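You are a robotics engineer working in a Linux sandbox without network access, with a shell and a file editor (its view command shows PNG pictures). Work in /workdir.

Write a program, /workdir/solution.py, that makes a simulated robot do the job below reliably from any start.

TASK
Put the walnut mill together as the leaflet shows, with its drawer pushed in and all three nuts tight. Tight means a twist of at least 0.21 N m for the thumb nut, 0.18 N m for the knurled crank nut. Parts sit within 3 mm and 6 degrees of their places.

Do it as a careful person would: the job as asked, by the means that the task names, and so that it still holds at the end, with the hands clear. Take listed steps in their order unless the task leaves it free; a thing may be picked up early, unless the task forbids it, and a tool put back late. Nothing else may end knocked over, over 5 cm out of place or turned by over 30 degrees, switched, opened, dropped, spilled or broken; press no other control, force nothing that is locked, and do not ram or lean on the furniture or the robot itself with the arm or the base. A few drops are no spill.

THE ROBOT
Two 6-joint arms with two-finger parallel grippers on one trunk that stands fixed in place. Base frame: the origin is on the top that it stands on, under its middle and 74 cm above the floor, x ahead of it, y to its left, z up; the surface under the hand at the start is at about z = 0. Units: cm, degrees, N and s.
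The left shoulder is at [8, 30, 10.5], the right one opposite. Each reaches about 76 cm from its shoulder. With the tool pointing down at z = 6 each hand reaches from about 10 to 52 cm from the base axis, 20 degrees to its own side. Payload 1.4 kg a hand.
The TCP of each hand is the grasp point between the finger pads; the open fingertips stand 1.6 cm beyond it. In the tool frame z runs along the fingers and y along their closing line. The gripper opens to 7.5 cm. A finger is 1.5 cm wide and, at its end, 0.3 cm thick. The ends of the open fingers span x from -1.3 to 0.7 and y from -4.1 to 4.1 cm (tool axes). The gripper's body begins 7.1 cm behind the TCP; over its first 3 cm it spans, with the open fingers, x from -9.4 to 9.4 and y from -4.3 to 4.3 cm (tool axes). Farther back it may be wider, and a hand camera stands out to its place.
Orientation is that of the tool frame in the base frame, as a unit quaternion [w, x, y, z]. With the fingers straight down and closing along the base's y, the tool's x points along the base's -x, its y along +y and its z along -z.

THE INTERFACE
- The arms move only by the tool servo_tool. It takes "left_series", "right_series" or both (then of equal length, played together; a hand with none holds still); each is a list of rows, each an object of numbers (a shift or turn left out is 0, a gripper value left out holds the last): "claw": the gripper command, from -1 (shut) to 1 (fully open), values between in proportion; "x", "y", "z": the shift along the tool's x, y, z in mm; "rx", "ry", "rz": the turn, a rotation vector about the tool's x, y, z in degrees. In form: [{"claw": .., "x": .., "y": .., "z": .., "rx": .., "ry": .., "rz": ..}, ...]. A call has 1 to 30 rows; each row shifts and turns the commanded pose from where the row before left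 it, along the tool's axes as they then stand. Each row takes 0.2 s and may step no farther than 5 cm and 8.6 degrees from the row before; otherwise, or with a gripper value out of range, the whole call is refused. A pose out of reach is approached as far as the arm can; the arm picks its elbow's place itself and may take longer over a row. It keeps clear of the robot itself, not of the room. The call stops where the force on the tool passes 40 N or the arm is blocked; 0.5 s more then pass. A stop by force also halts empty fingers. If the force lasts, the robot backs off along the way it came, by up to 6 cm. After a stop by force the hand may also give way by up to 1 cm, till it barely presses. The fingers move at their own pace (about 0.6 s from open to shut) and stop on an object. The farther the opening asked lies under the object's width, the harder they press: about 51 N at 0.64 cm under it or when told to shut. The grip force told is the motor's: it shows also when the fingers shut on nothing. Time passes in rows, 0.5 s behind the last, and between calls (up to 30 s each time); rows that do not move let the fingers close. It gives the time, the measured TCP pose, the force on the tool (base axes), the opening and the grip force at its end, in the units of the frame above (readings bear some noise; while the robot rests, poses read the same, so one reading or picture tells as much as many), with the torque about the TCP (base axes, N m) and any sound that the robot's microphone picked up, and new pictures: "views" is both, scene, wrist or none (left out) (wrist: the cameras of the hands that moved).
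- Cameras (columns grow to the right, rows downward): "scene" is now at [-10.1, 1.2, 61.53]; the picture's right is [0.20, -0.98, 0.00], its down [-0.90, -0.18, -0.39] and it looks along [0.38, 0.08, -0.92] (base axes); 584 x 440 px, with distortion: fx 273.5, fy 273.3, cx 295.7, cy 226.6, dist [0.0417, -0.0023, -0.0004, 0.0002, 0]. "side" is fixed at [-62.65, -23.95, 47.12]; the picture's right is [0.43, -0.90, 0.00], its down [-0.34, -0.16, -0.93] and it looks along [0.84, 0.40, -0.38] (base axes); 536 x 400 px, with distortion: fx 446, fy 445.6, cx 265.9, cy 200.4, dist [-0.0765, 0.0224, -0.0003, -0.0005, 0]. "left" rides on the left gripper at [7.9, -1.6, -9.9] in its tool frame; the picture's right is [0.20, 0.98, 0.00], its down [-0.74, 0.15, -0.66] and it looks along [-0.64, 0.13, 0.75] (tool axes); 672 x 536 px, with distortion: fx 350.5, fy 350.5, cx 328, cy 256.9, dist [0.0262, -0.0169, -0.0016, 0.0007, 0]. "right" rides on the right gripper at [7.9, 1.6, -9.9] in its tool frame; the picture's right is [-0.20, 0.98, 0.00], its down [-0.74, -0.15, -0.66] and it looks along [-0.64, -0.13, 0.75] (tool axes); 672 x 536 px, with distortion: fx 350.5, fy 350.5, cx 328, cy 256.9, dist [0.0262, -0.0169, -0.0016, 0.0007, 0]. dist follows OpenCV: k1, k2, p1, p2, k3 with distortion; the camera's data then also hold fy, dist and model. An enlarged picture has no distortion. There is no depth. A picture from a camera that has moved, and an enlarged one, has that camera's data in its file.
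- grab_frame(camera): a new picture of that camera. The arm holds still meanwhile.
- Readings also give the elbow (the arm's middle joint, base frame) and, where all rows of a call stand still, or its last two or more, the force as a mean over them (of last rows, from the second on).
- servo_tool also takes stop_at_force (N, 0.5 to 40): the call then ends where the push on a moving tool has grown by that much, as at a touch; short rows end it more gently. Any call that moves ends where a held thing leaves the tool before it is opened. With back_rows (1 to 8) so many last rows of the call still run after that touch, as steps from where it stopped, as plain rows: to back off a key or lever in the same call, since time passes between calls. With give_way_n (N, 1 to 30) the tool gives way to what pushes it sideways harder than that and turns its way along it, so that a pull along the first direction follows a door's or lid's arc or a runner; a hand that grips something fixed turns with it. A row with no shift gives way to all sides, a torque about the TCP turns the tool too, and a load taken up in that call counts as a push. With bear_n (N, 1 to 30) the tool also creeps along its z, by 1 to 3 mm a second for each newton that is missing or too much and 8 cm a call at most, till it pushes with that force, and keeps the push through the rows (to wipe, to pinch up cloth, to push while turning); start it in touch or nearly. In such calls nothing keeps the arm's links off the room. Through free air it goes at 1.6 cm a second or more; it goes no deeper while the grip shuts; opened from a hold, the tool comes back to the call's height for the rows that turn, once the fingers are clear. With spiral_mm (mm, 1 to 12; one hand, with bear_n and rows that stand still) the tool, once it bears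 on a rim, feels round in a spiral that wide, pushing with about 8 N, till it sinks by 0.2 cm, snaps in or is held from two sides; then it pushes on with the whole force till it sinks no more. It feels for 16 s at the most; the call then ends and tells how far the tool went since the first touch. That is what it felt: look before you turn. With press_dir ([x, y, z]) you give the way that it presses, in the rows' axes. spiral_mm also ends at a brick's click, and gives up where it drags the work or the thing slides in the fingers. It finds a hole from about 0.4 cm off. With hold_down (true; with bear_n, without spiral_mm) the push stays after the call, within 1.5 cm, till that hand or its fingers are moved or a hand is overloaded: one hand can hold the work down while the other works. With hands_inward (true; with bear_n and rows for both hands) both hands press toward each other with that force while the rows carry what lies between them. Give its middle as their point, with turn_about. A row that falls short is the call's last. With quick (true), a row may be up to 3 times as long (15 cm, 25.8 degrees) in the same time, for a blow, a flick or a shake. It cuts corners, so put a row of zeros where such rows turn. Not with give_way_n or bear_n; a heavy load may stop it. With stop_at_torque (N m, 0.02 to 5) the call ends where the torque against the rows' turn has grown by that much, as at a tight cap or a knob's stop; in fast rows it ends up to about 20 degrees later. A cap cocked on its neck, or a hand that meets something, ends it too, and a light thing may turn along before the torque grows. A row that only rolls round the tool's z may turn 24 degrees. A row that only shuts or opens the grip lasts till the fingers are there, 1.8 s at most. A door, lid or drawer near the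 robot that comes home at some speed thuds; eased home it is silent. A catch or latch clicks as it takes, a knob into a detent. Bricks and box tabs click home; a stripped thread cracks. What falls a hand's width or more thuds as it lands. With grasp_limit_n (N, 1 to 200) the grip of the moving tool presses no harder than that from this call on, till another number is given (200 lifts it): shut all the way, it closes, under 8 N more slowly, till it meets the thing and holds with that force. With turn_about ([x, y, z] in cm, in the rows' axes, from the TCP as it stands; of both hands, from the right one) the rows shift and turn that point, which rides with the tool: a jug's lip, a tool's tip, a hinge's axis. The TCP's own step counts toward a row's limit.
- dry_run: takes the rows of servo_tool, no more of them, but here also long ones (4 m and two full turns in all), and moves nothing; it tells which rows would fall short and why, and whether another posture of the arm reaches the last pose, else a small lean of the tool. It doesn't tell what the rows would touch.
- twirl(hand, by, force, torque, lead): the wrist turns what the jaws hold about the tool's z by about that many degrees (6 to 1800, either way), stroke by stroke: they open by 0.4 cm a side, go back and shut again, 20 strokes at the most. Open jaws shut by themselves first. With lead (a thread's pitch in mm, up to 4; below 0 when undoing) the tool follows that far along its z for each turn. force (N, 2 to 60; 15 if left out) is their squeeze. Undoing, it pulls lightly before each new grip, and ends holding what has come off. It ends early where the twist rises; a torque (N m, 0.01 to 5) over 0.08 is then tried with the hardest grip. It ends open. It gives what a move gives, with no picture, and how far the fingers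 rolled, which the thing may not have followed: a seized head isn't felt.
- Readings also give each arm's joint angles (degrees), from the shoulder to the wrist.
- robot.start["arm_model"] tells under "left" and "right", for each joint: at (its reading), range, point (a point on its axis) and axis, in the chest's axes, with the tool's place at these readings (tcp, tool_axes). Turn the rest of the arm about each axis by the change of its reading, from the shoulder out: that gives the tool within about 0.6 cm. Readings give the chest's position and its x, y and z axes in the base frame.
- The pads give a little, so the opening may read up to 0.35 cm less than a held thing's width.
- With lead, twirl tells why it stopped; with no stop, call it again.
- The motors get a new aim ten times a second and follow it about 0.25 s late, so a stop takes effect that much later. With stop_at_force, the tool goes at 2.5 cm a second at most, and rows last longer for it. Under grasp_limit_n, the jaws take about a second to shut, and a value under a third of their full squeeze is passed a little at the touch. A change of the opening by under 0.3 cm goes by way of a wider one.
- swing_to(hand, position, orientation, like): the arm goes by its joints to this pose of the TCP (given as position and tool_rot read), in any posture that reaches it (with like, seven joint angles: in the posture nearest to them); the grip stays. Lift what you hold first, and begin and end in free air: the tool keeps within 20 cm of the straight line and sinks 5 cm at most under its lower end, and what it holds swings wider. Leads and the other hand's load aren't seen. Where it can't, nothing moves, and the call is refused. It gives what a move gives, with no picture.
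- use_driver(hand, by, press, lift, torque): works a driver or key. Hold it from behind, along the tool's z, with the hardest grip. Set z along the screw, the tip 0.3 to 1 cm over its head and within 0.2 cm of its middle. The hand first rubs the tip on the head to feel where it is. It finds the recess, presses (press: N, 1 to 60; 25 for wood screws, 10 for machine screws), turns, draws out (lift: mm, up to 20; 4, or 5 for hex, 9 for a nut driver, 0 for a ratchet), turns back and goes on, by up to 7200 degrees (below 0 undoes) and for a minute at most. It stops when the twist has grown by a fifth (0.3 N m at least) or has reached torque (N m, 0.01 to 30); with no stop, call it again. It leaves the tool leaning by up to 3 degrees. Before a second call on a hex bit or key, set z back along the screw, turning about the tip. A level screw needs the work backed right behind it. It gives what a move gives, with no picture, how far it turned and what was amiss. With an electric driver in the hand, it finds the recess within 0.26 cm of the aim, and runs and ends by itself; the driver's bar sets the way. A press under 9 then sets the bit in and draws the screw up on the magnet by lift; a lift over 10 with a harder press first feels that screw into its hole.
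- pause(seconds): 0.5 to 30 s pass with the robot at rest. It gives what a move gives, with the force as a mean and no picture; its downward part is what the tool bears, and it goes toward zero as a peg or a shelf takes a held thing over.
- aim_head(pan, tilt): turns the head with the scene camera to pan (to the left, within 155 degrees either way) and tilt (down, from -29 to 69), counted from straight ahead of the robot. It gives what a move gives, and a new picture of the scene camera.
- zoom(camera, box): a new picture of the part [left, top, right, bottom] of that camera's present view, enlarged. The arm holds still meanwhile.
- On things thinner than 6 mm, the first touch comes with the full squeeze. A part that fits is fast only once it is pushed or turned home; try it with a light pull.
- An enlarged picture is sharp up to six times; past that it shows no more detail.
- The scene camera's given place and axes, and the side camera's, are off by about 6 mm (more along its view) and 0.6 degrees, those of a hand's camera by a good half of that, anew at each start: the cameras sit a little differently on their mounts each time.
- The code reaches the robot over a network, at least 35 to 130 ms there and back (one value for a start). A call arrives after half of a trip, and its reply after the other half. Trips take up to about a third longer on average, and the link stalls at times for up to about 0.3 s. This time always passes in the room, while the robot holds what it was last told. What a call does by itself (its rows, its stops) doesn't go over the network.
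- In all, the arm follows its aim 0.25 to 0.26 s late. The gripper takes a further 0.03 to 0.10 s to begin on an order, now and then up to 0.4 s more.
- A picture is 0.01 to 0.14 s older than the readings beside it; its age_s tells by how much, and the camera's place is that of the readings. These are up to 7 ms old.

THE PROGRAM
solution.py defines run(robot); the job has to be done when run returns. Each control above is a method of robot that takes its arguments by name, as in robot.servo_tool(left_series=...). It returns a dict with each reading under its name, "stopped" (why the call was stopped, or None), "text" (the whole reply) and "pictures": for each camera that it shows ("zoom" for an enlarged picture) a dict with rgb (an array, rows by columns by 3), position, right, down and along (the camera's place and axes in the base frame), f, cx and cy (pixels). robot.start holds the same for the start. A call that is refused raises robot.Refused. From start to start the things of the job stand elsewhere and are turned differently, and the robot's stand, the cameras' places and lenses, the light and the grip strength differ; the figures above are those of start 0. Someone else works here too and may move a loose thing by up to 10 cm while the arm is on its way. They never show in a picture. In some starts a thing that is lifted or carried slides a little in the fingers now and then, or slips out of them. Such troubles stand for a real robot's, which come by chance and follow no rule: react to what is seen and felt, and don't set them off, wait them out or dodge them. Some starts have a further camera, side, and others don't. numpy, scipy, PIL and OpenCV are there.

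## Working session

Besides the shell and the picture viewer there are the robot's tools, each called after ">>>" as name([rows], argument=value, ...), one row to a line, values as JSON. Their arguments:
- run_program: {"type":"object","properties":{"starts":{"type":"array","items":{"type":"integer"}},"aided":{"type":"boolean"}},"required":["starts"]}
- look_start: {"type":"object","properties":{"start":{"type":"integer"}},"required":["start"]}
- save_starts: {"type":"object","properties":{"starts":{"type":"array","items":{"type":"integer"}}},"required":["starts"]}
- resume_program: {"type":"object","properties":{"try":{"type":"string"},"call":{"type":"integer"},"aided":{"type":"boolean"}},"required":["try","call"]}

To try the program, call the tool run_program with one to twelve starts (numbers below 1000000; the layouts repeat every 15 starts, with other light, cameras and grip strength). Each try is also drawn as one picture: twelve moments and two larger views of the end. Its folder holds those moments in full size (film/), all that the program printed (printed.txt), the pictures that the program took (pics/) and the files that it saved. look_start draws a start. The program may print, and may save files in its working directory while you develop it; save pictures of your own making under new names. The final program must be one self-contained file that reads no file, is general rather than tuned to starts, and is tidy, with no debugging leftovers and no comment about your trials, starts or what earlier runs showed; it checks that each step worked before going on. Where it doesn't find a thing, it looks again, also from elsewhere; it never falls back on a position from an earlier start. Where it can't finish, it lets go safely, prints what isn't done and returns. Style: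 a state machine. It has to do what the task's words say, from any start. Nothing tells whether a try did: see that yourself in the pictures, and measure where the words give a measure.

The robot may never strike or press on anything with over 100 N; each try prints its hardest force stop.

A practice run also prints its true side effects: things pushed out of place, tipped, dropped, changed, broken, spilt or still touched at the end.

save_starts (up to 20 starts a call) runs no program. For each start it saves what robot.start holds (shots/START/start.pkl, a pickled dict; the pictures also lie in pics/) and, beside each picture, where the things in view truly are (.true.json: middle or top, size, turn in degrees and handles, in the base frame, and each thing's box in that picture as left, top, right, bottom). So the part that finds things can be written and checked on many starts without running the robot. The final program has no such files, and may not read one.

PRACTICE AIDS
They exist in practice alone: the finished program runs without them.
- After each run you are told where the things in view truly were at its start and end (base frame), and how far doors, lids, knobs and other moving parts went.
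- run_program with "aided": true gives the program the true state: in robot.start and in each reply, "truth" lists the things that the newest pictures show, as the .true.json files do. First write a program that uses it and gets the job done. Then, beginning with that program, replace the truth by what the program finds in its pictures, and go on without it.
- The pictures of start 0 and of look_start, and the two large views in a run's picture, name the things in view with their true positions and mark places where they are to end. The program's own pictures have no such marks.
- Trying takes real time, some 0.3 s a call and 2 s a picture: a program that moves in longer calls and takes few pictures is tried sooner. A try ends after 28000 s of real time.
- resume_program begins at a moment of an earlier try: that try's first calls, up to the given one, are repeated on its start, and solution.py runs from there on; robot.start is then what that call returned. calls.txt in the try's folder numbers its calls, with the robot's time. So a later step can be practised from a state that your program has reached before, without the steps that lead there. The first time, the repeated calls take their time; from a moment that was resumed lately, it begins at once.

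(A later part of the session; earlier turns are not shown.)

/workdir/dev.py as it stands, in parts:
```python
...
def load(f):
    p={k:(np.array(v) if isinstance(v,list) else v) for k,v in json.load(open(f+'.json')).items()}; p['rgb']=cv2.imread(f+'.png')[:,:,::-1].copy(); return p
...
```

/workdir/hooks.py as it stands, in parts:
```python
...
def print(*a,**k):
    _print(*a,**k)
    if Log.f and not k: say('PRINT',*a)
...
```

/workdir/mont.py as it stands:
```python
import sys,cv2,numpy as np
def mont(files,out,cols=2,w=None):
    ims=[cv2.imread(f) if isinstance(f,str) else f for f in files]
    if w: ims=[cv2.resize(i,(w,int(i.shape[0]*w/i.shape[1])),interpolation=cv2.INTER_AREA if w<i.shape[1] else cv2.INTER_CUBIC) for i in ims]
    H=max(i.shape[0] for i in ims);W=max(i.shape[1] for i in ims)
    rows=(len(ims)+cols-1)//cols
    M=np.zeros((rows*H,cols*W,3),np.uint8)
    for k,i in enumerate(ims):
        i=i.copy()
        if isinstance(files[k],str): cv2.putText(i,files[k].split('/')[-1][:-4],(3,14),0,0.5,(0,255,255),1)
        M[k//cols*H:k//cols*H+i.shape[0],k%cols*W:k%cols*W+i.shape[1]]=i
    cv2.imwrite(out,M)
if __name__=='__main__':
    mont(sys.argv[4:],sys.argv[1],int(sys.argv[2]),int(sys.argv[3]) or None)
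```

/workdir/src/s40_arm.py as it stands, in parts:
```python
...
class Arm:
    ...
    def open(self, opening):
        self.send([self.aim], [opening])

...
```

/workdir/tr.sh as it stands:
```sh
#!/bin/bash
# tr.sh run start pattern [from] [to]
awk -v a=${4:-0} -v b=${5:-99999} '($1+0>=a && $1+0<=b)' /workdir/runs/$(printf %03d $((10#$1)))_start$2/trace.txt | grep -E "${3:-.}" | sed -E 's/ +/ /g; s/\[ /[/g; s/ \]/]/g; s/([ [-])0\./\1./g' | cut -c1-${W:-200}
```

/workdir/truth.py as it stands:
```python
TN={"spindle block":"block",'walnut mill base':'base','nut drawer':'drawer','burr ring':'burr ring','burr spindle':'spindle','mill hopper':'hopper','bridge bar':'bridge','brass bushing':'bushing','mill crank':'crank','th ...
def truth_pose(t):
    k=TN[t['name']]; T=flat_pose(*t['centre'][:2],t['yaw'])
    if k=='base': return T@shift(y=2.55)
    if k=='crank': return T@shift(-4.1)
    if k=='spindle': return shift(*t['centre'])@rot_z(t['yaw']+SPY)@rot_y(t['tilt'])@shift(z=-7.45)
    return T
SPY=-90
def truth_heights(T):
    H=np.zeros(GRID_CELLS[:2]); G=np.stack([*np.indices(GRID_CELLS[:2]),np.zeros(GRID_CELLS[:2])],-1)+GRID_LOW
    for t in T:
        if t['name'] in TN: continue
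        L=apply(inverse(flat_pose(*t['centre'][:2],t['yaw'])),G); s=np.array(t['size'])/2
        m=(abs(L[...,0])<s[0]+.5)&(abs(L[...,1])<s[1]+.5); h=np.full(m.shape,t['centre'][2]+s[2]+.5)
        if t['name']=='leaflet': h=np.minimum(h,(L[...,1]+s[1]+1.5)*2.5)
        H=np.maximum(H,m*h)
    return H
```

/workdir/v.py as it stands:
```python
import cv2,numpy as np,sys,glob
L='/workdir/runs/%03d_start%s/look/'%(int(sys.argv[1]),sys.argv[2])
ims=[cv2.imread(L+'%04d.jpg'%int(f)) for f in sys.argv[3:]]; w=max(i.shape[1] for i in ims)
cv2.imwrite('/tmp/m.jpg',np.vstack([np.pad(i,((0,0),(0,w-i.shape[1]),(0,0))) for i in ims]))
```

```bash
cd /workdir; cat dev.py | head -60; W=230 ./tr.sh 28 34 'travel|!!|PRINT' 80 330 | grep -B2 -A0 'PRINT' | head -30; python3 - <<'E'
import pickle
L=pickle.load(open('/workdir/runs/028_start34/log.pkl','rb'))
for n,name,k,r in L:
    if n in(81,82,83,84): print(n,name,r['left_position'],r['left_joint angles'],r['left_ft_force'],r['left_torque'],r['stopped'],r['clock'])
E
python3 v.py 28 34 86
```

```text
import glob,pickle,json,sys
for f in sorted(glob.glob('/workdir/src/s*.py')): exec(compile(open(f).read(),f,'exec'))
from mont import mont
from scipy.spatial import cKDTree
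np.set_printoptions(precision=2,suppress=True,linewidth=170)
def load(f):
    p={k:(np.array(v) if isinstance(v,list) else v) for k,v in json.load(open(f+'.json')).items()}; p['rgb']=cv2.imread(f+'.png')[:,:,::-1].copy(); return p
def campose(p):
    u,_,v=np.linalg.svd(np.array([p['right'],p['down'],p['along']]).T); return pose(u@v,p['position'])
def mkpic(p,parent=None,frame=None):
    rgb=p['rgb']
    if 'dist' in p:
        K=np.array([[p['f'],0,p['cx']],[0,p['fy'],p['cy']],[0,0,1]]);K2=K.copy();K2[1,1]=p['f']
        rgb=cv2.undistort(rgb,K,np.array(p['dist']),None,K2)
    if frame is None:
        frame=Frame(parent).put(parent,campose(p))
    P=Picture(rgb,p['f'],(p['cx'],p['cy']),frame)
    if 'dist' in p: P.masked[:6]=P.masked[-6:]=1; P.masked[:,:6]=P.masked[:,-6:]=1
    return P
def draw(P,sights,k=1.5,txt=''):
    im=cv2.resize((255*(P.rgb[:,:,::-1]/255)**.6).astype(np.uint8),None,fx=k,fy=k,interpolation=cv2.INTER_CUBIC)
    for s in sights:
        if s.picture is not P: continue
        px=(P.project(apply(s.body.world,s.points))[0]+.5)*k-.5
        for (u,v),m in zip(np.clip(px,-9,9000),s.matched): cv2.circle(im,(int(u*8),int(v*8)),8,(0,255,0) if m else (0,0,255),-1,cv2.LINE_AA,3)
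    cv2.putText(im,txt,(4,18),0,.6,(0,255,255),1,cv2.LINE_AA)
    return im
def calibrate(make,par,fits,bodies,iters=4,sig=.2,width=1.5,fixed=()):
    names=[n for n in par if n not in fixed]; p0=dict(par)
    for it in range(iters):
        keys={(b.key,) if hasattr(b,'key') else () for b in bodies}; kof=lambda b:(b.key,) if hasattr(b,'key') else ()
        SH={k:make(*k,**par) for k in keys}; ALT={k:[make(*k,**{**par,n:par[n]+.01}) for n in names] for k in keys}
        for b in bodies: b.shape=SH[kof(b)]
        H=np.eye(len(names))/sig**2; g=-np.array([par[n]-p0[n] for n in names])/sig**2
        for F in fits:
            F.look(); F.refine((2*width,width))
            A=[];y=[];W=[]
            for s in F.sights:
                px,sl,sc=s.linearise(F.loose); s.probe(px,int(4*width)+3); miss=s.match(px,np.hypot(width,.012*sc)); lk=s.likely
                rows=np.einsum("nc,nck->nk",s.normal,sl); J=np.zeros((len(px),len(names)))
                if s.body in bodies:
                    eye=apply(inverse(s.body.world),s.picture.camera.place); sh=SH[kof(s.body)]; alt=ALT[kof(s.body)]
                    def at(shape):
                        P,T,_=shape.edges(eye)
                        d,i=cKDTree(np.c_[P,.3*T]).query(np.c_[s.points,.3*s.tangents],k=4)
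                        D=P[i]-s.points[:,None]; Tm=T[i]+s.tangents[:,None]; Tm/=np.linalg.norm(Tm,axis=2,keepdims=True)+1e-9
                        D-=(D*Tm).sum(2,keepdims=True)*Tm
                        D=D[np.arange(len(D)),np.linalg.norm(D,axis=2).argmin(1)]
                        ok=np.linalg.norm(D,axis=1)<.03
                        return ((s.picture.project(apply(s.body.world,s.points+D))[0]-px)*s.normal).sum(1),ok
                    b0,ok0=at(sh)
                    for k,a in enumerate(alt):
                        b1,ok=at(a); J[:,k]=(b1-b0)/.01*ok*ok0
                A.append(np.c_[J,rows]);y.append(miss);W.append(lk/(lk+.2)/(2*np.hypot(.6,.02*sc))**2)
            if not A: continue
            A=np.vstack(A);y=np.concatenate(y);W=np.concatenate(W);n=len(names)
            N=A.T@(A*W[:,None]);b=A.T@(W*y); N[n:,n:]+=np.eye(len(N)-n); b[n:]-=F.state
            K=N[:n,n:]@np.linalg.inv(N[n:,n:]); H+=N[:n,:n]-K@N[n:,:n]; g+=b[:n]-K@b[n:]
        d=np.linalg.solve(H,g)
        for n,v in zip(names,d): par[n]+=v
82 move<travel l 57 pad [5.4 9.84 8.81] lag [-.9 -4.4 1.53] w .35 F [-1.1 -3.6 2.5] Tz .13 off [-13.85 -5.53 3.75] rot [-10.13 2.21 -.51]
83 move<travel l 3 pad [5.34 9.87 8.78] lag [-.95 -4.37 1.5] w .35 F [-.8 -6.4 4.1] Tz .12 off [-13.9 -5.49 3.72] rot [-10.01 2.22 -.51]
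83 PRINT insert: the left arm was stopped on its way
--
131 move<travel l 52 pad [5.72 11.71 8.87] lag [-.54 -2.56 1.77] w .38 F [-2.5 -5.3 12.4] Tz .23 off [-13.44 -3.46 4.08] rot [-5.93 1.48 -.75]
132 move<travel l 3 pad [5.72 11.71 8.87] lag [-.54 -2.56 1.77] w .38 F [-2.6 -5.3 12.] Tz .2 off [-13.44 -3.46 4.08] rot [-5.93 1.48 -.75]
132 PRINT insert: the left arm was stopped on its way
--
208 move<travel l 56 pad [5.32 11.04 8.32] lag [-.8 -3.18 .99] w .35 F [-2.6 -5. .8] Tz .11 off [-13.89 -4.14 3.34] rot [-6.86 2.59 1.05]
209 move<travel l 3 pad [5.32 11.05 8.32] lag [-.8 -3.17 .99] w .35 F [-3.3 -3.6 1.5] Tz .1 off [-13.89 -4.13 3.34] rot [-6.86 2.59 1.05]
209 PRINT insert: the left arm was stopped on its way
--
316 !! left hand out of reach, approached as far as the arm can: row 1 (row 1: joint 6 at its end (1 is at the shoulder); short by .6 cm and 1.0 degrees)
318 !! left hand out of reach, approached as far as the arm can: row 2 (row 2: joint 6 at its end (1 is at the shoulder); short by .9 cm and 1.0 degrees)
321 PRINT insert: the drawer or the mill is not where it was
--
328 move<travel l 49 pad [37.86 27.66 5.59] lag [.01 5.02 -2.08] w .35 F [.4 -1.6 -.5] Tz -.02 off [-.21 5.79 3.35] rot [16.67 2.35 -1.37]
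329 move<travel l 3 pad [37.86 27.68 5.58] lag [.01 5.04 -2.09] w .35 F [-.3 -.7 -.5] Tz .02 off [-.21 5.81 3.34] rot [16.67 2.34 -1.37]
329 PRINT set_down: the left arm was stopped on its way
329 PRINT until 0 524
81 servo_tool [31.81, 7.5, 26.81] [44.5, -4.4, 0.0, 81.5, 64.1, 93.4, -14.2] [-2.1, 2.4, -4.8] [-0.01, -0.03, -0.05] None 80.2
82 servo_tool [5.62, 10.58, 9.39] [108.0, -21.7, 0.0, 130.1, 65.0, 95.2, -70.3] [-1.1, -3.6, 2.5] [-0.06, 0.03, 0.13] None 86.1
83 servo_tool [5.57, 10.61, 9.36] [108.1, -21.7, 0.0, 130.1, 65.1, 95.2, -70.3] [-0.8, -6.4, 4.1] [0.0, 0.04, 0.12] None 87.3
84 servo_tool [5.59, 10.06, 9.69] [107.6, -21.2, 0.0, 129.1, 64.9, 95.1, -70.7] [-0.7, 1.2, -2.3] [-0.19, -0.05, 0.04] None 88.7
```

View /tmp/m.jpg

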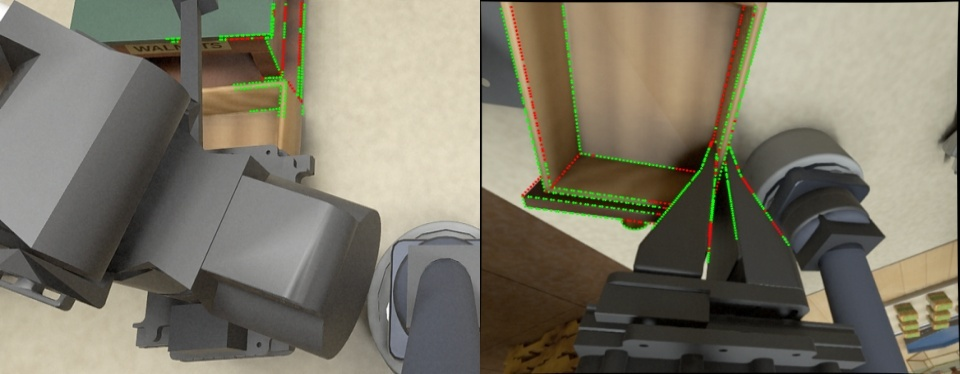

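```bash
cd /workdir; cat src/s50_plan.py
```

```text
# ----------------------------------------------------------------------------
# Planning: clearances, ways through the air, and which hand holds a part how.
# ----------------------------------------------------------------------------

GRID_LOW, GRID_CELLS = vec(-30, -85, 0), (131, 171, 50)
GROUND = np.moveaxis(np.indices((*GRID_CELLS[:2], 1)), 0, -1)[:, :, 0] + GRID_LOW
STAND_OFF, PUSH_GAP, KNOB_OPENING = 6.0, 0.7, 4.6
SPARE_OPENINGS = (2.6, 1.5, 0.9)
RELAY_COST = 5.0


def cheapest(plans):
    return min((plan for plan in plans if plan and np.isfinite(plan.cost)), key=lambda plan: plan.cost, default=None)


def strain(side, q):
    """How poor postures are; infinite where the arm folds onto itself or is stretched right out."""
    cost = 2 * np.maximum(1 - joint_room(side, q) / 20, 0) ** 2 + (q[..., 4] / 70) ** 4 + 0.3 * (q[..., 5] / 100) ** 2
    folded = np.linalg.norm(links(side, q)[4][..., :2, 3] - ROOT[side][:2], axis=-1) < 7
    cost += np.maximum(-q[..., 1] / 25 - 1, 0) ** 2 + np.maximum((62 - q[..., 2]) / 13, 0) ** 2
    return np.where(folded | (q[..., 2] < 28), np.inf, cost)


def way_out(tools):
    """The direction in which open fingers leave what they held: between backward and upward."""
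    y, z = tools[..., :3, 1], tools[..., :3, 2]
    way = 0.9 * (UP - y * y[..., 2:]) - z
    return way / np.linalg.norm(way, axis=-1, keepdims=True)


def coming_and_going(tools, opening):
    return [(moved(tools, back * way_out(tools)), opening, 0.2 * back) for back in (0, 1.5, 3.5, STAND_OFF)]


def off_segment(points, a, b):
    a, ray = a[..., None, :], (b - a)[..., None, :]
    share = np.clip(((points - a) * ray).sum(-1, keepdims=True) / (ray ** 2).sum(-1, keepdims=True), 0, 1)
    return np.linalg.norm(points - a - share * ray, axis=-1)


def arm_bulk(side, q, width):
    """Spheres around a whole arm, with a margin around the links that swing."""
    fingers, balls = apply(forward(side, q), [(-2.5, 0, -4.5), (-0.7, 0, -0.3)]), ARM_BALLS[side]
    return Balls(np.vstack([ball_centres(side, q), fingers]),
                 np.r_[balls[:, 3] + np.where(balls[:, 4], 1.5, 0.3), 3.8 + width / 2, 1.6 + width / 2])


class Room:
    """All that an arm must keep clear of."""

    def __init__(self, arms, parts):
        self.arms, self.parts, self.slack = arms, parts, 0.0
        self.rest = {side: vec(0, -35, 100, 55, 0, 0) for side in SIDES}
        self.failures = {side: np.zeros((0, 6)) for side in SIDES}
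        self.set_clutter(np.zeros(GRID_CELLS[:2]))

    def shun(self, arm):
        """Notes that something went wrong in an arm's present posture, so that later plans differ."""
        self.failures[arm.side] = np.vstack([self.failures[arm.side], arm.posture])

    def set_clutter(self, heights):
        grid = np.moveaxis(np.indices(GRID_CELLS, np.float32), 0, -1) + GRID_LOW.astype(np.float32)
        solid = grid[..., 2] < heights[..., None]
        for ball in POLE_BALLS:
            near = tuple(slice(max(int(c) - 7, 0), int(c) + 8) for c in ball[:3] - GRID_LOW)
            solid[near] |= np.linalg.norm(grid[near] - ball[:3], axis=-1) < ball[3]
        self.heights = heights
        self.clutter = np.float32(ndimage.distance_transform_edt(~solid) - ndimage.distance_transform_cdt(solid) - 0.3)

    def choose_rests(self):
        """Finds each arm a high posture in which it is out of the way, and clear of the walls."""
        for side, outward in zip(SIDES, (1, -1)):
            postures = np.array(list(product(outward * np.arange(-40.0, 26, 5), (-35, -20), [100], (45, 60), [0], [0])))
            room = self.clearance(self.arms[side], postures, FULL_OPENING).min(1)
            self.rest[side] = postures[np.argmax(postures @ (outward, -1, 0, -0.3, 0, 0) + 15 * np.minimum(room, 4))]

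    def distance(self, points, ignore=()):
        """From the clutter and the parts that no hand holds."""
        near = ndimage.map_coordinates(self.clutter, (points - GRID_LOW).T, order=1, mode="nearest")
        for part in self.parts:
            if part.found and part not in ignore and not isinstance(part.parent, Hand):
                close = np.flatnonzero(cdist(points, [part.middle])[:, 0] < part.shape.radius + 7)
                near[close] = np.minimum(near[close], part.distance(points[close]))
        return near

    def other_arm(self, arm, resting):
        other = self.arms[SIDES[1 - SIDES.index(arm.side)]]
        return arm_bulk(other.side, self.rest[other.side] if resting else other.posture, other.width)

    def clearance(self, arm, q, opening, ignore=(), load=None, other=None):
        """For many postures, the room left to the fingertips, the rest of the fingers, the arm, and the load."""
        frames = links(arm.side, q)
        tools = frames[-1]
        spread = np.multiply.outer(np.broadcast_to(opening, len(q)) / 2, FINGER_BALLS[:, 4])
        fingers = apply(tools, FINGER_BALLS[:, :3]) + spread[..., None] * tools[:, None, :3, 1]
        balls = ARM_BALLS[arm.side][5:]
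        load = np.zeros((0, 3)) if load is None else load
        points = np.concatenate([fingers, ball_centres(arm.side, q)[:, 5:], apply(tools, load)], 1)
        radii = np.r_[FINGER_BALLS[:, 3], balls[:, 3] + 0.5, np.zeros(len(load))]
        group = np.r_[FINGER_BALLS[:, 2] < 0, np.full(len(balls), 2), np.full(len(load), 3)]
        flat = points.reshape(-1, 3)
        other = other or self.other_arm(arm, resting=True)
        near = np.minimum(self.distance(flat, ignore), other.distance(flat)).reshape(len(q), -1)
        shoulder, elbow = frames[1][:, :3, 3], frames[2][:, :3, 3]
        own = np.minimum(off_segment(points, shoulder * (1, 1, 0), shoulder) - 5.4, off_segment(points, shoulder, elbow) - 4.5)
        own[:, len(FINGER_BALLS) + np.flatnonzero(balls[:, 4] < 4)] = np.inf
        near = np.minimum(np.minimum(near, own), points[..., 2]) - radii
        return np.stack([near[:, group == k].min(1, initial=9.0) for k in range(4)], 1)

    def with_least_slack(self, plan):
        """What a planning function gives with the usual margins or, failing that, with narrower ones."""
        for self.slack in (0.0, 0.4):
            result = plan()
            if result:
                break
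        self.slack = 0.0
        return result

    def cost(self, arm, stages, cost=0.0, ignore=(), other=None):
        """How poor each of many sequences is; a stage is (tool poses, openings, room wanted)."""
        count, slack, misreading = len(stages[0][0]), self.slack, arm.hand.misreading
        cost = cost + np.zeros(count)
        postures, worst = np.zeros((len(stages), count, 6)), np.zeros((2, count))
        alive = np.flatnonzero(np.isfinite(cost))
        for q, (tools, _, wanted) in zip(postures, stages):
            q[alive] = solve(arm.side, tools[alive])
            alive = alive[joint_room(arm.side, q[alive] + misreading) > 5 - 10 * slack - 5 * min(np.max(wanted), 1)]
        for q in postures:
            shunned = 2.5 * np.exp(-(cdist(q[alive], self.failures[arm.side]) / 35) ** 2).sum(1)
            worst[0, alive] = np.maximum(worst[0, alive], strain(arm.side, q[alive] + misreading) + shunned)
        for q, (_, opening, wanted) in zip(postures, stages):
            alive = alive[np.isfinite(worst[:, alive]).all(0)]
            for some in np.array_split(alive, 1 + len(alive) // 200) if len(alive) else ():
                room = self.clearance(arm, q[some], np.broadcast_to(opening, count)[some], ignore, other=other) - wanted
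                lack = np.maximum(-room.min(1), 0)
                crowding = np.exp(-np.maximum(room[:, :3], 0) / (0.3, 0.5, 1.2)) @ (1.0, 2.0, 2.5) + 6 * lack
                crowding[lack > slack + 0.8 * np.max(wanted)] = np.inf
                worst[1, some] = np.maximum(worst[1, some], crowding)
        total = np.full(count, np.inf)
        total[alive] = (cost + worst.sum(0))[alive]
        return total

    def viewpoint(self, arm, point, radius, rise=(10, 35), unlike=None, screens=()):
        """A pose from which the hand's camera sees a ball around a point, at an angle to another line of sight."""
        count = 2500
        azimuth, distance = RANDOM.uniform(0, 360, count), RANDOM.uniform(22, 60, count)
        sight = shift(*point) @ rot_z(azimuth) @ rot_x(90 + RANDOM.uniform(*rise, count))
        sight = moved(sight, -distance[:, None] * sight[:, :3, 2])
        aside = rot_z(RANDOM.uniform(-100, 100, count)) @ rot_y(RANDOM.uniform(-22, 22, count)) @ rot_x(-20)
        tools = sight @ aside @ inverse(arm.camera.local)
        cost = 0.03 * distance + 0.01 * np.linalg.norm(solve(arm.side, tools) - arm.posture, axis=1)
        if unlike is not None:
            cost += 6 * (sight[:, :2, 2] @ unit(unlike[:2])) ** 4
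        other = self.other_arm(arm, resting=False)
        cost = self.cost(arm, [(tools, FULL_OPENING, 5.0)], cost, other=other)
        best = [k for k in np.argsort(cost)[:80] if np.isfinite(cost[k])]
        targets = point + RANDOM.normal(size=(40, 3)) * radius / 2.5
        for k in best:
            hidden = other.blocks(targets, sight[k, :3, 3])
            for body in screens:
                back = inverse(body.world)
                hidden |= body.shape.blocks(apply(back, targets), apply(back, sight[k, :3, 3]))
            cost[k] += 10 * hidden.mean()
        return tools[min(best, key=cost.__getitem__)] if best else None

    def route(self, arm, goal):
        """Postures from where the arm is to a goal posture, as clear as can be had; None if there are none."""
        load = apply(arm.held.local, arm.held.shape.skin) if arm.held else None
        other, start = self.other_arm(arm, resting=False), arm.posture
        weights = vec(0.6, 0.6, 0.5, 0.3, 0.25, 0.12)

        def room_at(q):
            return self.clearance(arm, q, arm.width, load=load, other=other).min(1)

        def leg_cost(a, b):
            length = norm((b - a) * weights)
            room = room_at(np.linspace(a, b, 3 + int(length / 1.2)))
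            return length * (1 + 25 * np.mean(np.maximum(1 - room / 3.5, 0) ** 2)) + 1e-6 if room.min() > least else np.inf

        least = min(0.8, room_at(np.array([start, goal])).min() - 0.15)
        for count in (40, 120, 300):
            via = start + (goal - start) * np.clip(RANDOM.uniform(-0.3, 1.3, (count, 1)), 0, 1)
            via[:, 1:4] += (vec(-15, 85, 60) - via[:, 1:4]) * RANDOM.uniform(0, 1, (count, 1))
            via += RANDOM.normal(size=via.shape) * math.sqrt(count)
            via = np.clip(via, JOINT_LOW[arm.side] + 7, JOINT_HIGH[arm.side] - 7)
            via = via[(room_at(via) > 1.5) & (strain(arm.side, via) < 3)]
            nodes = np.vstack([start, goal, via])
            costs = cdist(nodes * weights, nodes * weights) + 1e-6
            known = np.zeros(costs.shape, bool)
            for _ in range(4 * count):
                lengths, next_node = dijkstra(np.where(known, costs, 2.0 * costs) + 2, indices=1, return_predecessors=True)
                if not np.isfinite(lengths[0]):
                    break
                path = [0]
                while path[-1] != 1:
                    path.append(next_node[path[-1]])
                new = [(a, b) for a, b in zip(path, path[1:]) if not known[a, b]]
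                if not new:
                    return nodes[path]
                for a, b in new:
                    costs[a, b] = costs[b, a] = leg_cost(nodes[a], nodes[b])
                    known[a, b] = known[b, a] = True
        return None


class Holds:
    """For each grasp, the best way for one arm to have it on a part that is at one of some places.

    The part must be free to make the given moves from there, and the open hand to come and go at the first of them.
    """

    def __init__(self, room, arm, grasps, places, moves, ignore, wanted=True):
        tools, widths = grasps[:2]
        at = (places[:, None] @ tools).reshape(-1, 4, 4)
        width = np.tile(widths, len(places))
        allowed = np.where(np.tile(np.broadcast_to(wanted, len(tools)), len(places)), 0.0, np.inf)
        carried = room.cost(arm, [(move @ at, width, 0.0) for move in moves[1:]], allowed, ignore)
        costs = []
        for k, spare in enumerate(SPARE_OPENINGS):
            opening = np.minimum(width + spare, FULL_OPENING)
            costs.append(room.cost(arm, coming_and_going(moves[0] @ at, opening), 0.5 * carried + 0.5 * k ** 2, ignore))
        costs = np.reshape(costs, (-1, len(tools)))
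        best = costs.argmin(0)
        self.cost, self.place = costs.min(0), places[best % len(places)]
        self.tool = self.place @ tools
        self.width = widths
        self.opening = np.minimum(widths + np.take(SPARE_OPENINGS, best // len(places)), FULL_OPENING)


class Carry:
    """One arm takes a part and brings it to its seat, or to a spot on the table where it can be taken better."""

    def __init__(self, arm, part, pick, drop, grasp, cost, moves, sway):
        self.arm, self.part, self.cost, self.moves, self.sway = arm, part, cost, moves, sway
        self.grip = inverse(part.world) @ pick.tool[grasp]
        self.width, self.opening = pick.width[grasp], pick.opening[grasp]
        self.goal, self.release = drop.tool[grasp] @ inverse(self.grip), drop.opening[grasp]
        self.tools, self.planned = np.array([pick.tool[grasp], drop.tool[grasp]]), True

    @property
    def final(self):
        return self.sway is not None

    def renew(self, room, goals):
        """Chooses among goals for the part as it now sits in the hand. Tells whether one can be reached."""
        self.grip = inverse(self.part.local)
        grasps, places = (self.grip[None], vec(self.width)), self.part.kind.alike(goals)
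        drop = room.with_least_slack(lambda: cheapest([Holds(room, self.arm, grasps, places, self.moves, ())]))
        if drop:
            self.goal, self.release = drop.place[0], drop.opening[0]
        return drop is not None

    def tool_for(self, place):
        """Where the tool must be for the held part to be at a place; a round part's turn is left as planned."""
        spin = yaw_of(self.grip @ self.part.local) if self.part.kind.round else 0.0
        return place @ rot_z(spin) @ inverse(self.part.local)


LIFT = [shift(z=z) for z in (0.0, 2.0, 5.0)]


def free_spots(room, part, keep_clear=()):
    """Poses of a part on the open table between the arms, the roomiest first."""
    xy = np.array([(x, y, 0.5) for x in range(14, 50, 2) for y in range(-30, 31, 2)], float)
    space = room.distance(xy, [part])
    for other in room.parts:
        if other.found and other is not part:
            space = np.minimum(space, cdist(xy[:, :2], apply(other.world, other.shape.skin)[:, :2]).min(1))
    if len(keep_clear):
        space = np.minimum(space, cdist(xy[:, :2], keep_clear[:, :2]).min(1) - 3)
    reach = np.max([np.linalg.norm(xy[:, :2] - ROOT[side][:2], axis=1) for side in SIDES], 0)
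    merit = np.minimum(space - part.shape.radius, 6) - 0.2 * np.maximum(reach - 42, 0) - 0.02 * abs(xy[:, 0] - 26)
    merit[space < 0.6 * part.shape.radius + 1.5] = -np.inf
    spots = []
    while len(spots) < 6 and np.isfinite(merit.max()):
        spots.append(xy[merit.argmax()])
        merit[np.linalg.norm(xy - spots[-1], axis=1) < 9] = -np.inf
    return spots


def lying_poses(room, part, spot, rests):
    """The ways in which a part fits on a spot."""
    poses = (place for rest in rests for place in moved(part.kind.lying(rest, 30), spot * (1, 1, 0)))
    return [place for place in poses if room.distance(apply(place, part.shape.skin), [part]).min() > 1.5]


def plan_carry(room, part, seats=(), ways_in=(), lift=LIFT, keep_clear=()):
    """The first carry of the best plan that brings a part to one of some seats, or just away if there are none.

    A way in is a sway with the moves that it leads to.
    """
    kind, arms = part.kind, list(room.arms.values())
    poorness = kind.grasps[2]

    def holds_at(places, free_to, wanted=(True, True)):
        return [Holds(room, arm, kind.grasps, kind.alike(places), free_to, [part], some) for arm, some in zip(arms, wanted)]

    def consider(drops, onward, sway=None, moves=LIFT):
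        total = to_take + [holds.cost for holds in drops] + onward
        k, grasp = np.unravel_index(total.argmin(), total.shape)
        if np.isfinite(total[k, grasp]):
            plans.append(Carry(arms[k], part, picks[k], drops[k], grasp, total[k, grasp], moves, sway))

    picks, plans = holds_at([part.world], lift), []
    to_take = np.array([holds.cost for holds in picks]) + poorness
    if not np.isfinite(to_take.min()):
        return None
    to_seat, floor = np.full(to_take.shape, np.inf), to_take.min()
    for sway, moves in ways_in:
        drops = holds_at(seats, moves)
        costs = np.array([holds.cost for holds in drops])
        consider(drops, costs + poorness + 0.6 * norm(sway), sway, moves)
        if plans and cheapest(plans).cost < 7:
            return cheapest(plans)
        to_seat = np.minimum(to_seat, 2 * costs + poorness + 0.6 * norm(sway))
        floor = to_take.min() + RELAY_COST + (to_seat + poorness).min()
    if not np.isfinite(floor):
        return None
    usual = part.lies_as_usual
    wanted = (to_take < to_take.min() + 2) | (to_seat < to_seat.min() + 3) | (not usual)
    stops = []
    for spot in free_spots(room, part, keep_clear):
        if plans and cheapest(plans).cost < floor + 3:
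            break
        stops += [holds_at([place], LIFT[::2], wanted)
                  for place in lying_poses(room, part, spot, kind.rests[:1] if usual else kind.rests)]
        ease = np.array([[holds.cost for holds in stop] for stop in stops]).reshape(-1, *to_take.shape)
        in_hand, onward = to_seat, np.zeros(len(stops))
        for _ in range(3 if seats else 0):
            onward = RELAY_COST + (ease + poorness + in_hand).min((1, 2))
            in_hand = np.minimum(to_seat, (ease + onward[:, None, None]).min(0, initial=np.inf))
        for stop, rest_cost in zip(stops, onward):
            consider(stop, rest_cost)
    return cheapest(plans)


ATTITUDES = np.array([tool_pose((0, 0, 0), azimuth, lean) @ rot_z(roll)
                      for azimuth in range(0, 360, 15) for lean in range(0, 91, 10) for roll in range(-90, 91, 30)
                      if lean or not roll])
LEVEL_ATTITUDES = ATTITUDES[abs(ATTITUDES[:, 2, 1]) < 0.01]


class Push:
    """How shut fingertips best push a part, at a point of it, through a straight stroke."""

    def __init__(self, room, part, point, stroke):
        self.cost, way = np.inf, unit(stroke)
        tools = ATTITUDES[ATTITUDES[:, :3, 2] @ way > -0.2] @ shift(0.12, 0, -1.4)
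        fingers = apply(tools, FINGER_BALLS[:, :3])
        ahead = (fingers @ way - np.clip(np.linalg.norm(np.cross(fingers, way), axis=2) - 1, 0, 9)).max(1)
        tools = moved(tools, point - np.outer(ahead + PUSH_GAP, way))
        for arm in room.arms.values():
            costs = room.cost(arm, coming_and_going(tools, 0.0), 2 * ahead)
            for share, stages in ((0.5, 1), (1.0, 4)):
                with part.imagined(moved(part.world, share * stroke)):
                    costs = room.cost(arm, coming_and_going(moved(tools, share * stroke), 0.0)[:stages], 0.6 * costs)
            if costs.min() < self.cost:
                first = tools[costs.argmin()]
                self.cost, self.arm, self.tools = costs.min(), arm, np.array([first, moved(first, stroke)])


class Strokes:
    """The widest sweep in which one arm can turn a nut on an upright thread: from the first azimuth down to the last."""

    PAD_HEIGHT, STEP = 1.2, 7.5

    def __init__(self, room, arm, nut, seat, other=None):
        self.arm, self.opening = arm, nut.kind.pinches[0][1] + 1.6
        self.cost, self.counterhold = np.inf, None
        azimuths = bearing(seat - ROOT[arm.side]) + self.STEP * np.arange(-13, 14)
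        leans = np.arange(18, 61, 6)
        tools = np.array([self.tool(seat, azimuth, lean) for lean in leans for azimuth in azimuths])
        stages = [(moved(tools, UP * rise), self.opening, (-0.15, 0, 0, 0)) for rise in (0, 0.8)]
        costs = room.cost(arm, stages, ignore=[nut], other=other).reshape(len(leans), -1)
        entries = room.cost(arm, coming_and_going(tools, self.opening)[1:], ignore=[nut], other=other).reshape(costs.shape)
        for lean, cost, entry in zip(leans, costs, entries):
            for low, high in zip(*np.triu_indices(len(azimuths), 4)):
                some = slice(low, high + 1)
                total = cost[some].max() + 0.3 * entry[some].min() + 60 / min(high - low, 17) + (lean / 45) ** 4
                if total < self.cost:
                    self.cost, self.lean, self.first, self.last = total, lean, azimuths[high], azimuths[low]
                    self.entry = azimuths[some][entry[some].argmin()]
                    self.tools = np.array([self.tool(seat, self.first), self.tool(seat, self.last)])

    def tool(self, nut_place, azimuth, lean=None):
        return tool_pose(nut_place + UP * self.PAD_HEIGHT, azimuth, lean or self.lean) @ shift(*-PAD)

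    def arc(self, nut_place, start, end, step=7.8):
        return [self.tool(nut_place, a) for a in np.linspace(start, end, 2 + int(abs(end - start) / step))[1:]]

    @property
    def azimuth(self):
        middle = (self.first + self.last) / 2
        return middle + wrap(bearing(self.arm.hand.world[:3, 1]) - 90 - middle)


def levelled(crank, seat):
    """The crank's pose once it is lifted level under its nut's seat."""
    return shift(*seat - 0.8 * UP) @ rot_z(bearing(crank.world[:3, 0]))


def plan_counterhold(room, crank, nut, seat):
    """The best strokes for one hand on the crank's nut while the other holds the crank level by its knob."""
    level = levelled(crank, seat)
    tools = moved(LEVEL_ATTITUDES @ shift(*-PAD), apply(level, CRANK_KNOB))
    grips, plans = inverse(level) @ tools, []
    for holder, turner in (room.arms.values(), reversed(room.arms.values())):
        costs = room.cost(holder, coming_and_going(crank.world @ grips, KNOB_OPENING), abs(grips[:, 0, 1]))
        with crank.imagined(level):
            costs = room.cost(holder, coming_and_going(tools, KNOB_OPENING), 0.5 * costs)
            away = tools[:, :3, 2] @ (unit(seat - ROOT[turner.side]) + level[:3, 0] - 2 * UP)
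            for k in {(costs + weight * away).argmin() for weight in (0.5, 1.5, 4.0)}:
                if np.isfinite(costs[k]):
                    strokes = Strokes(room, turner, nut, seat, arm_bulk(holder.side, solve(holder.side, tools[k]), 2.5))
                    strokes.cost, strokes.counterhold = strokes.cost + costs[k], grips[k]
                    plans.append(strokes)
    return cheapest(plans)
```

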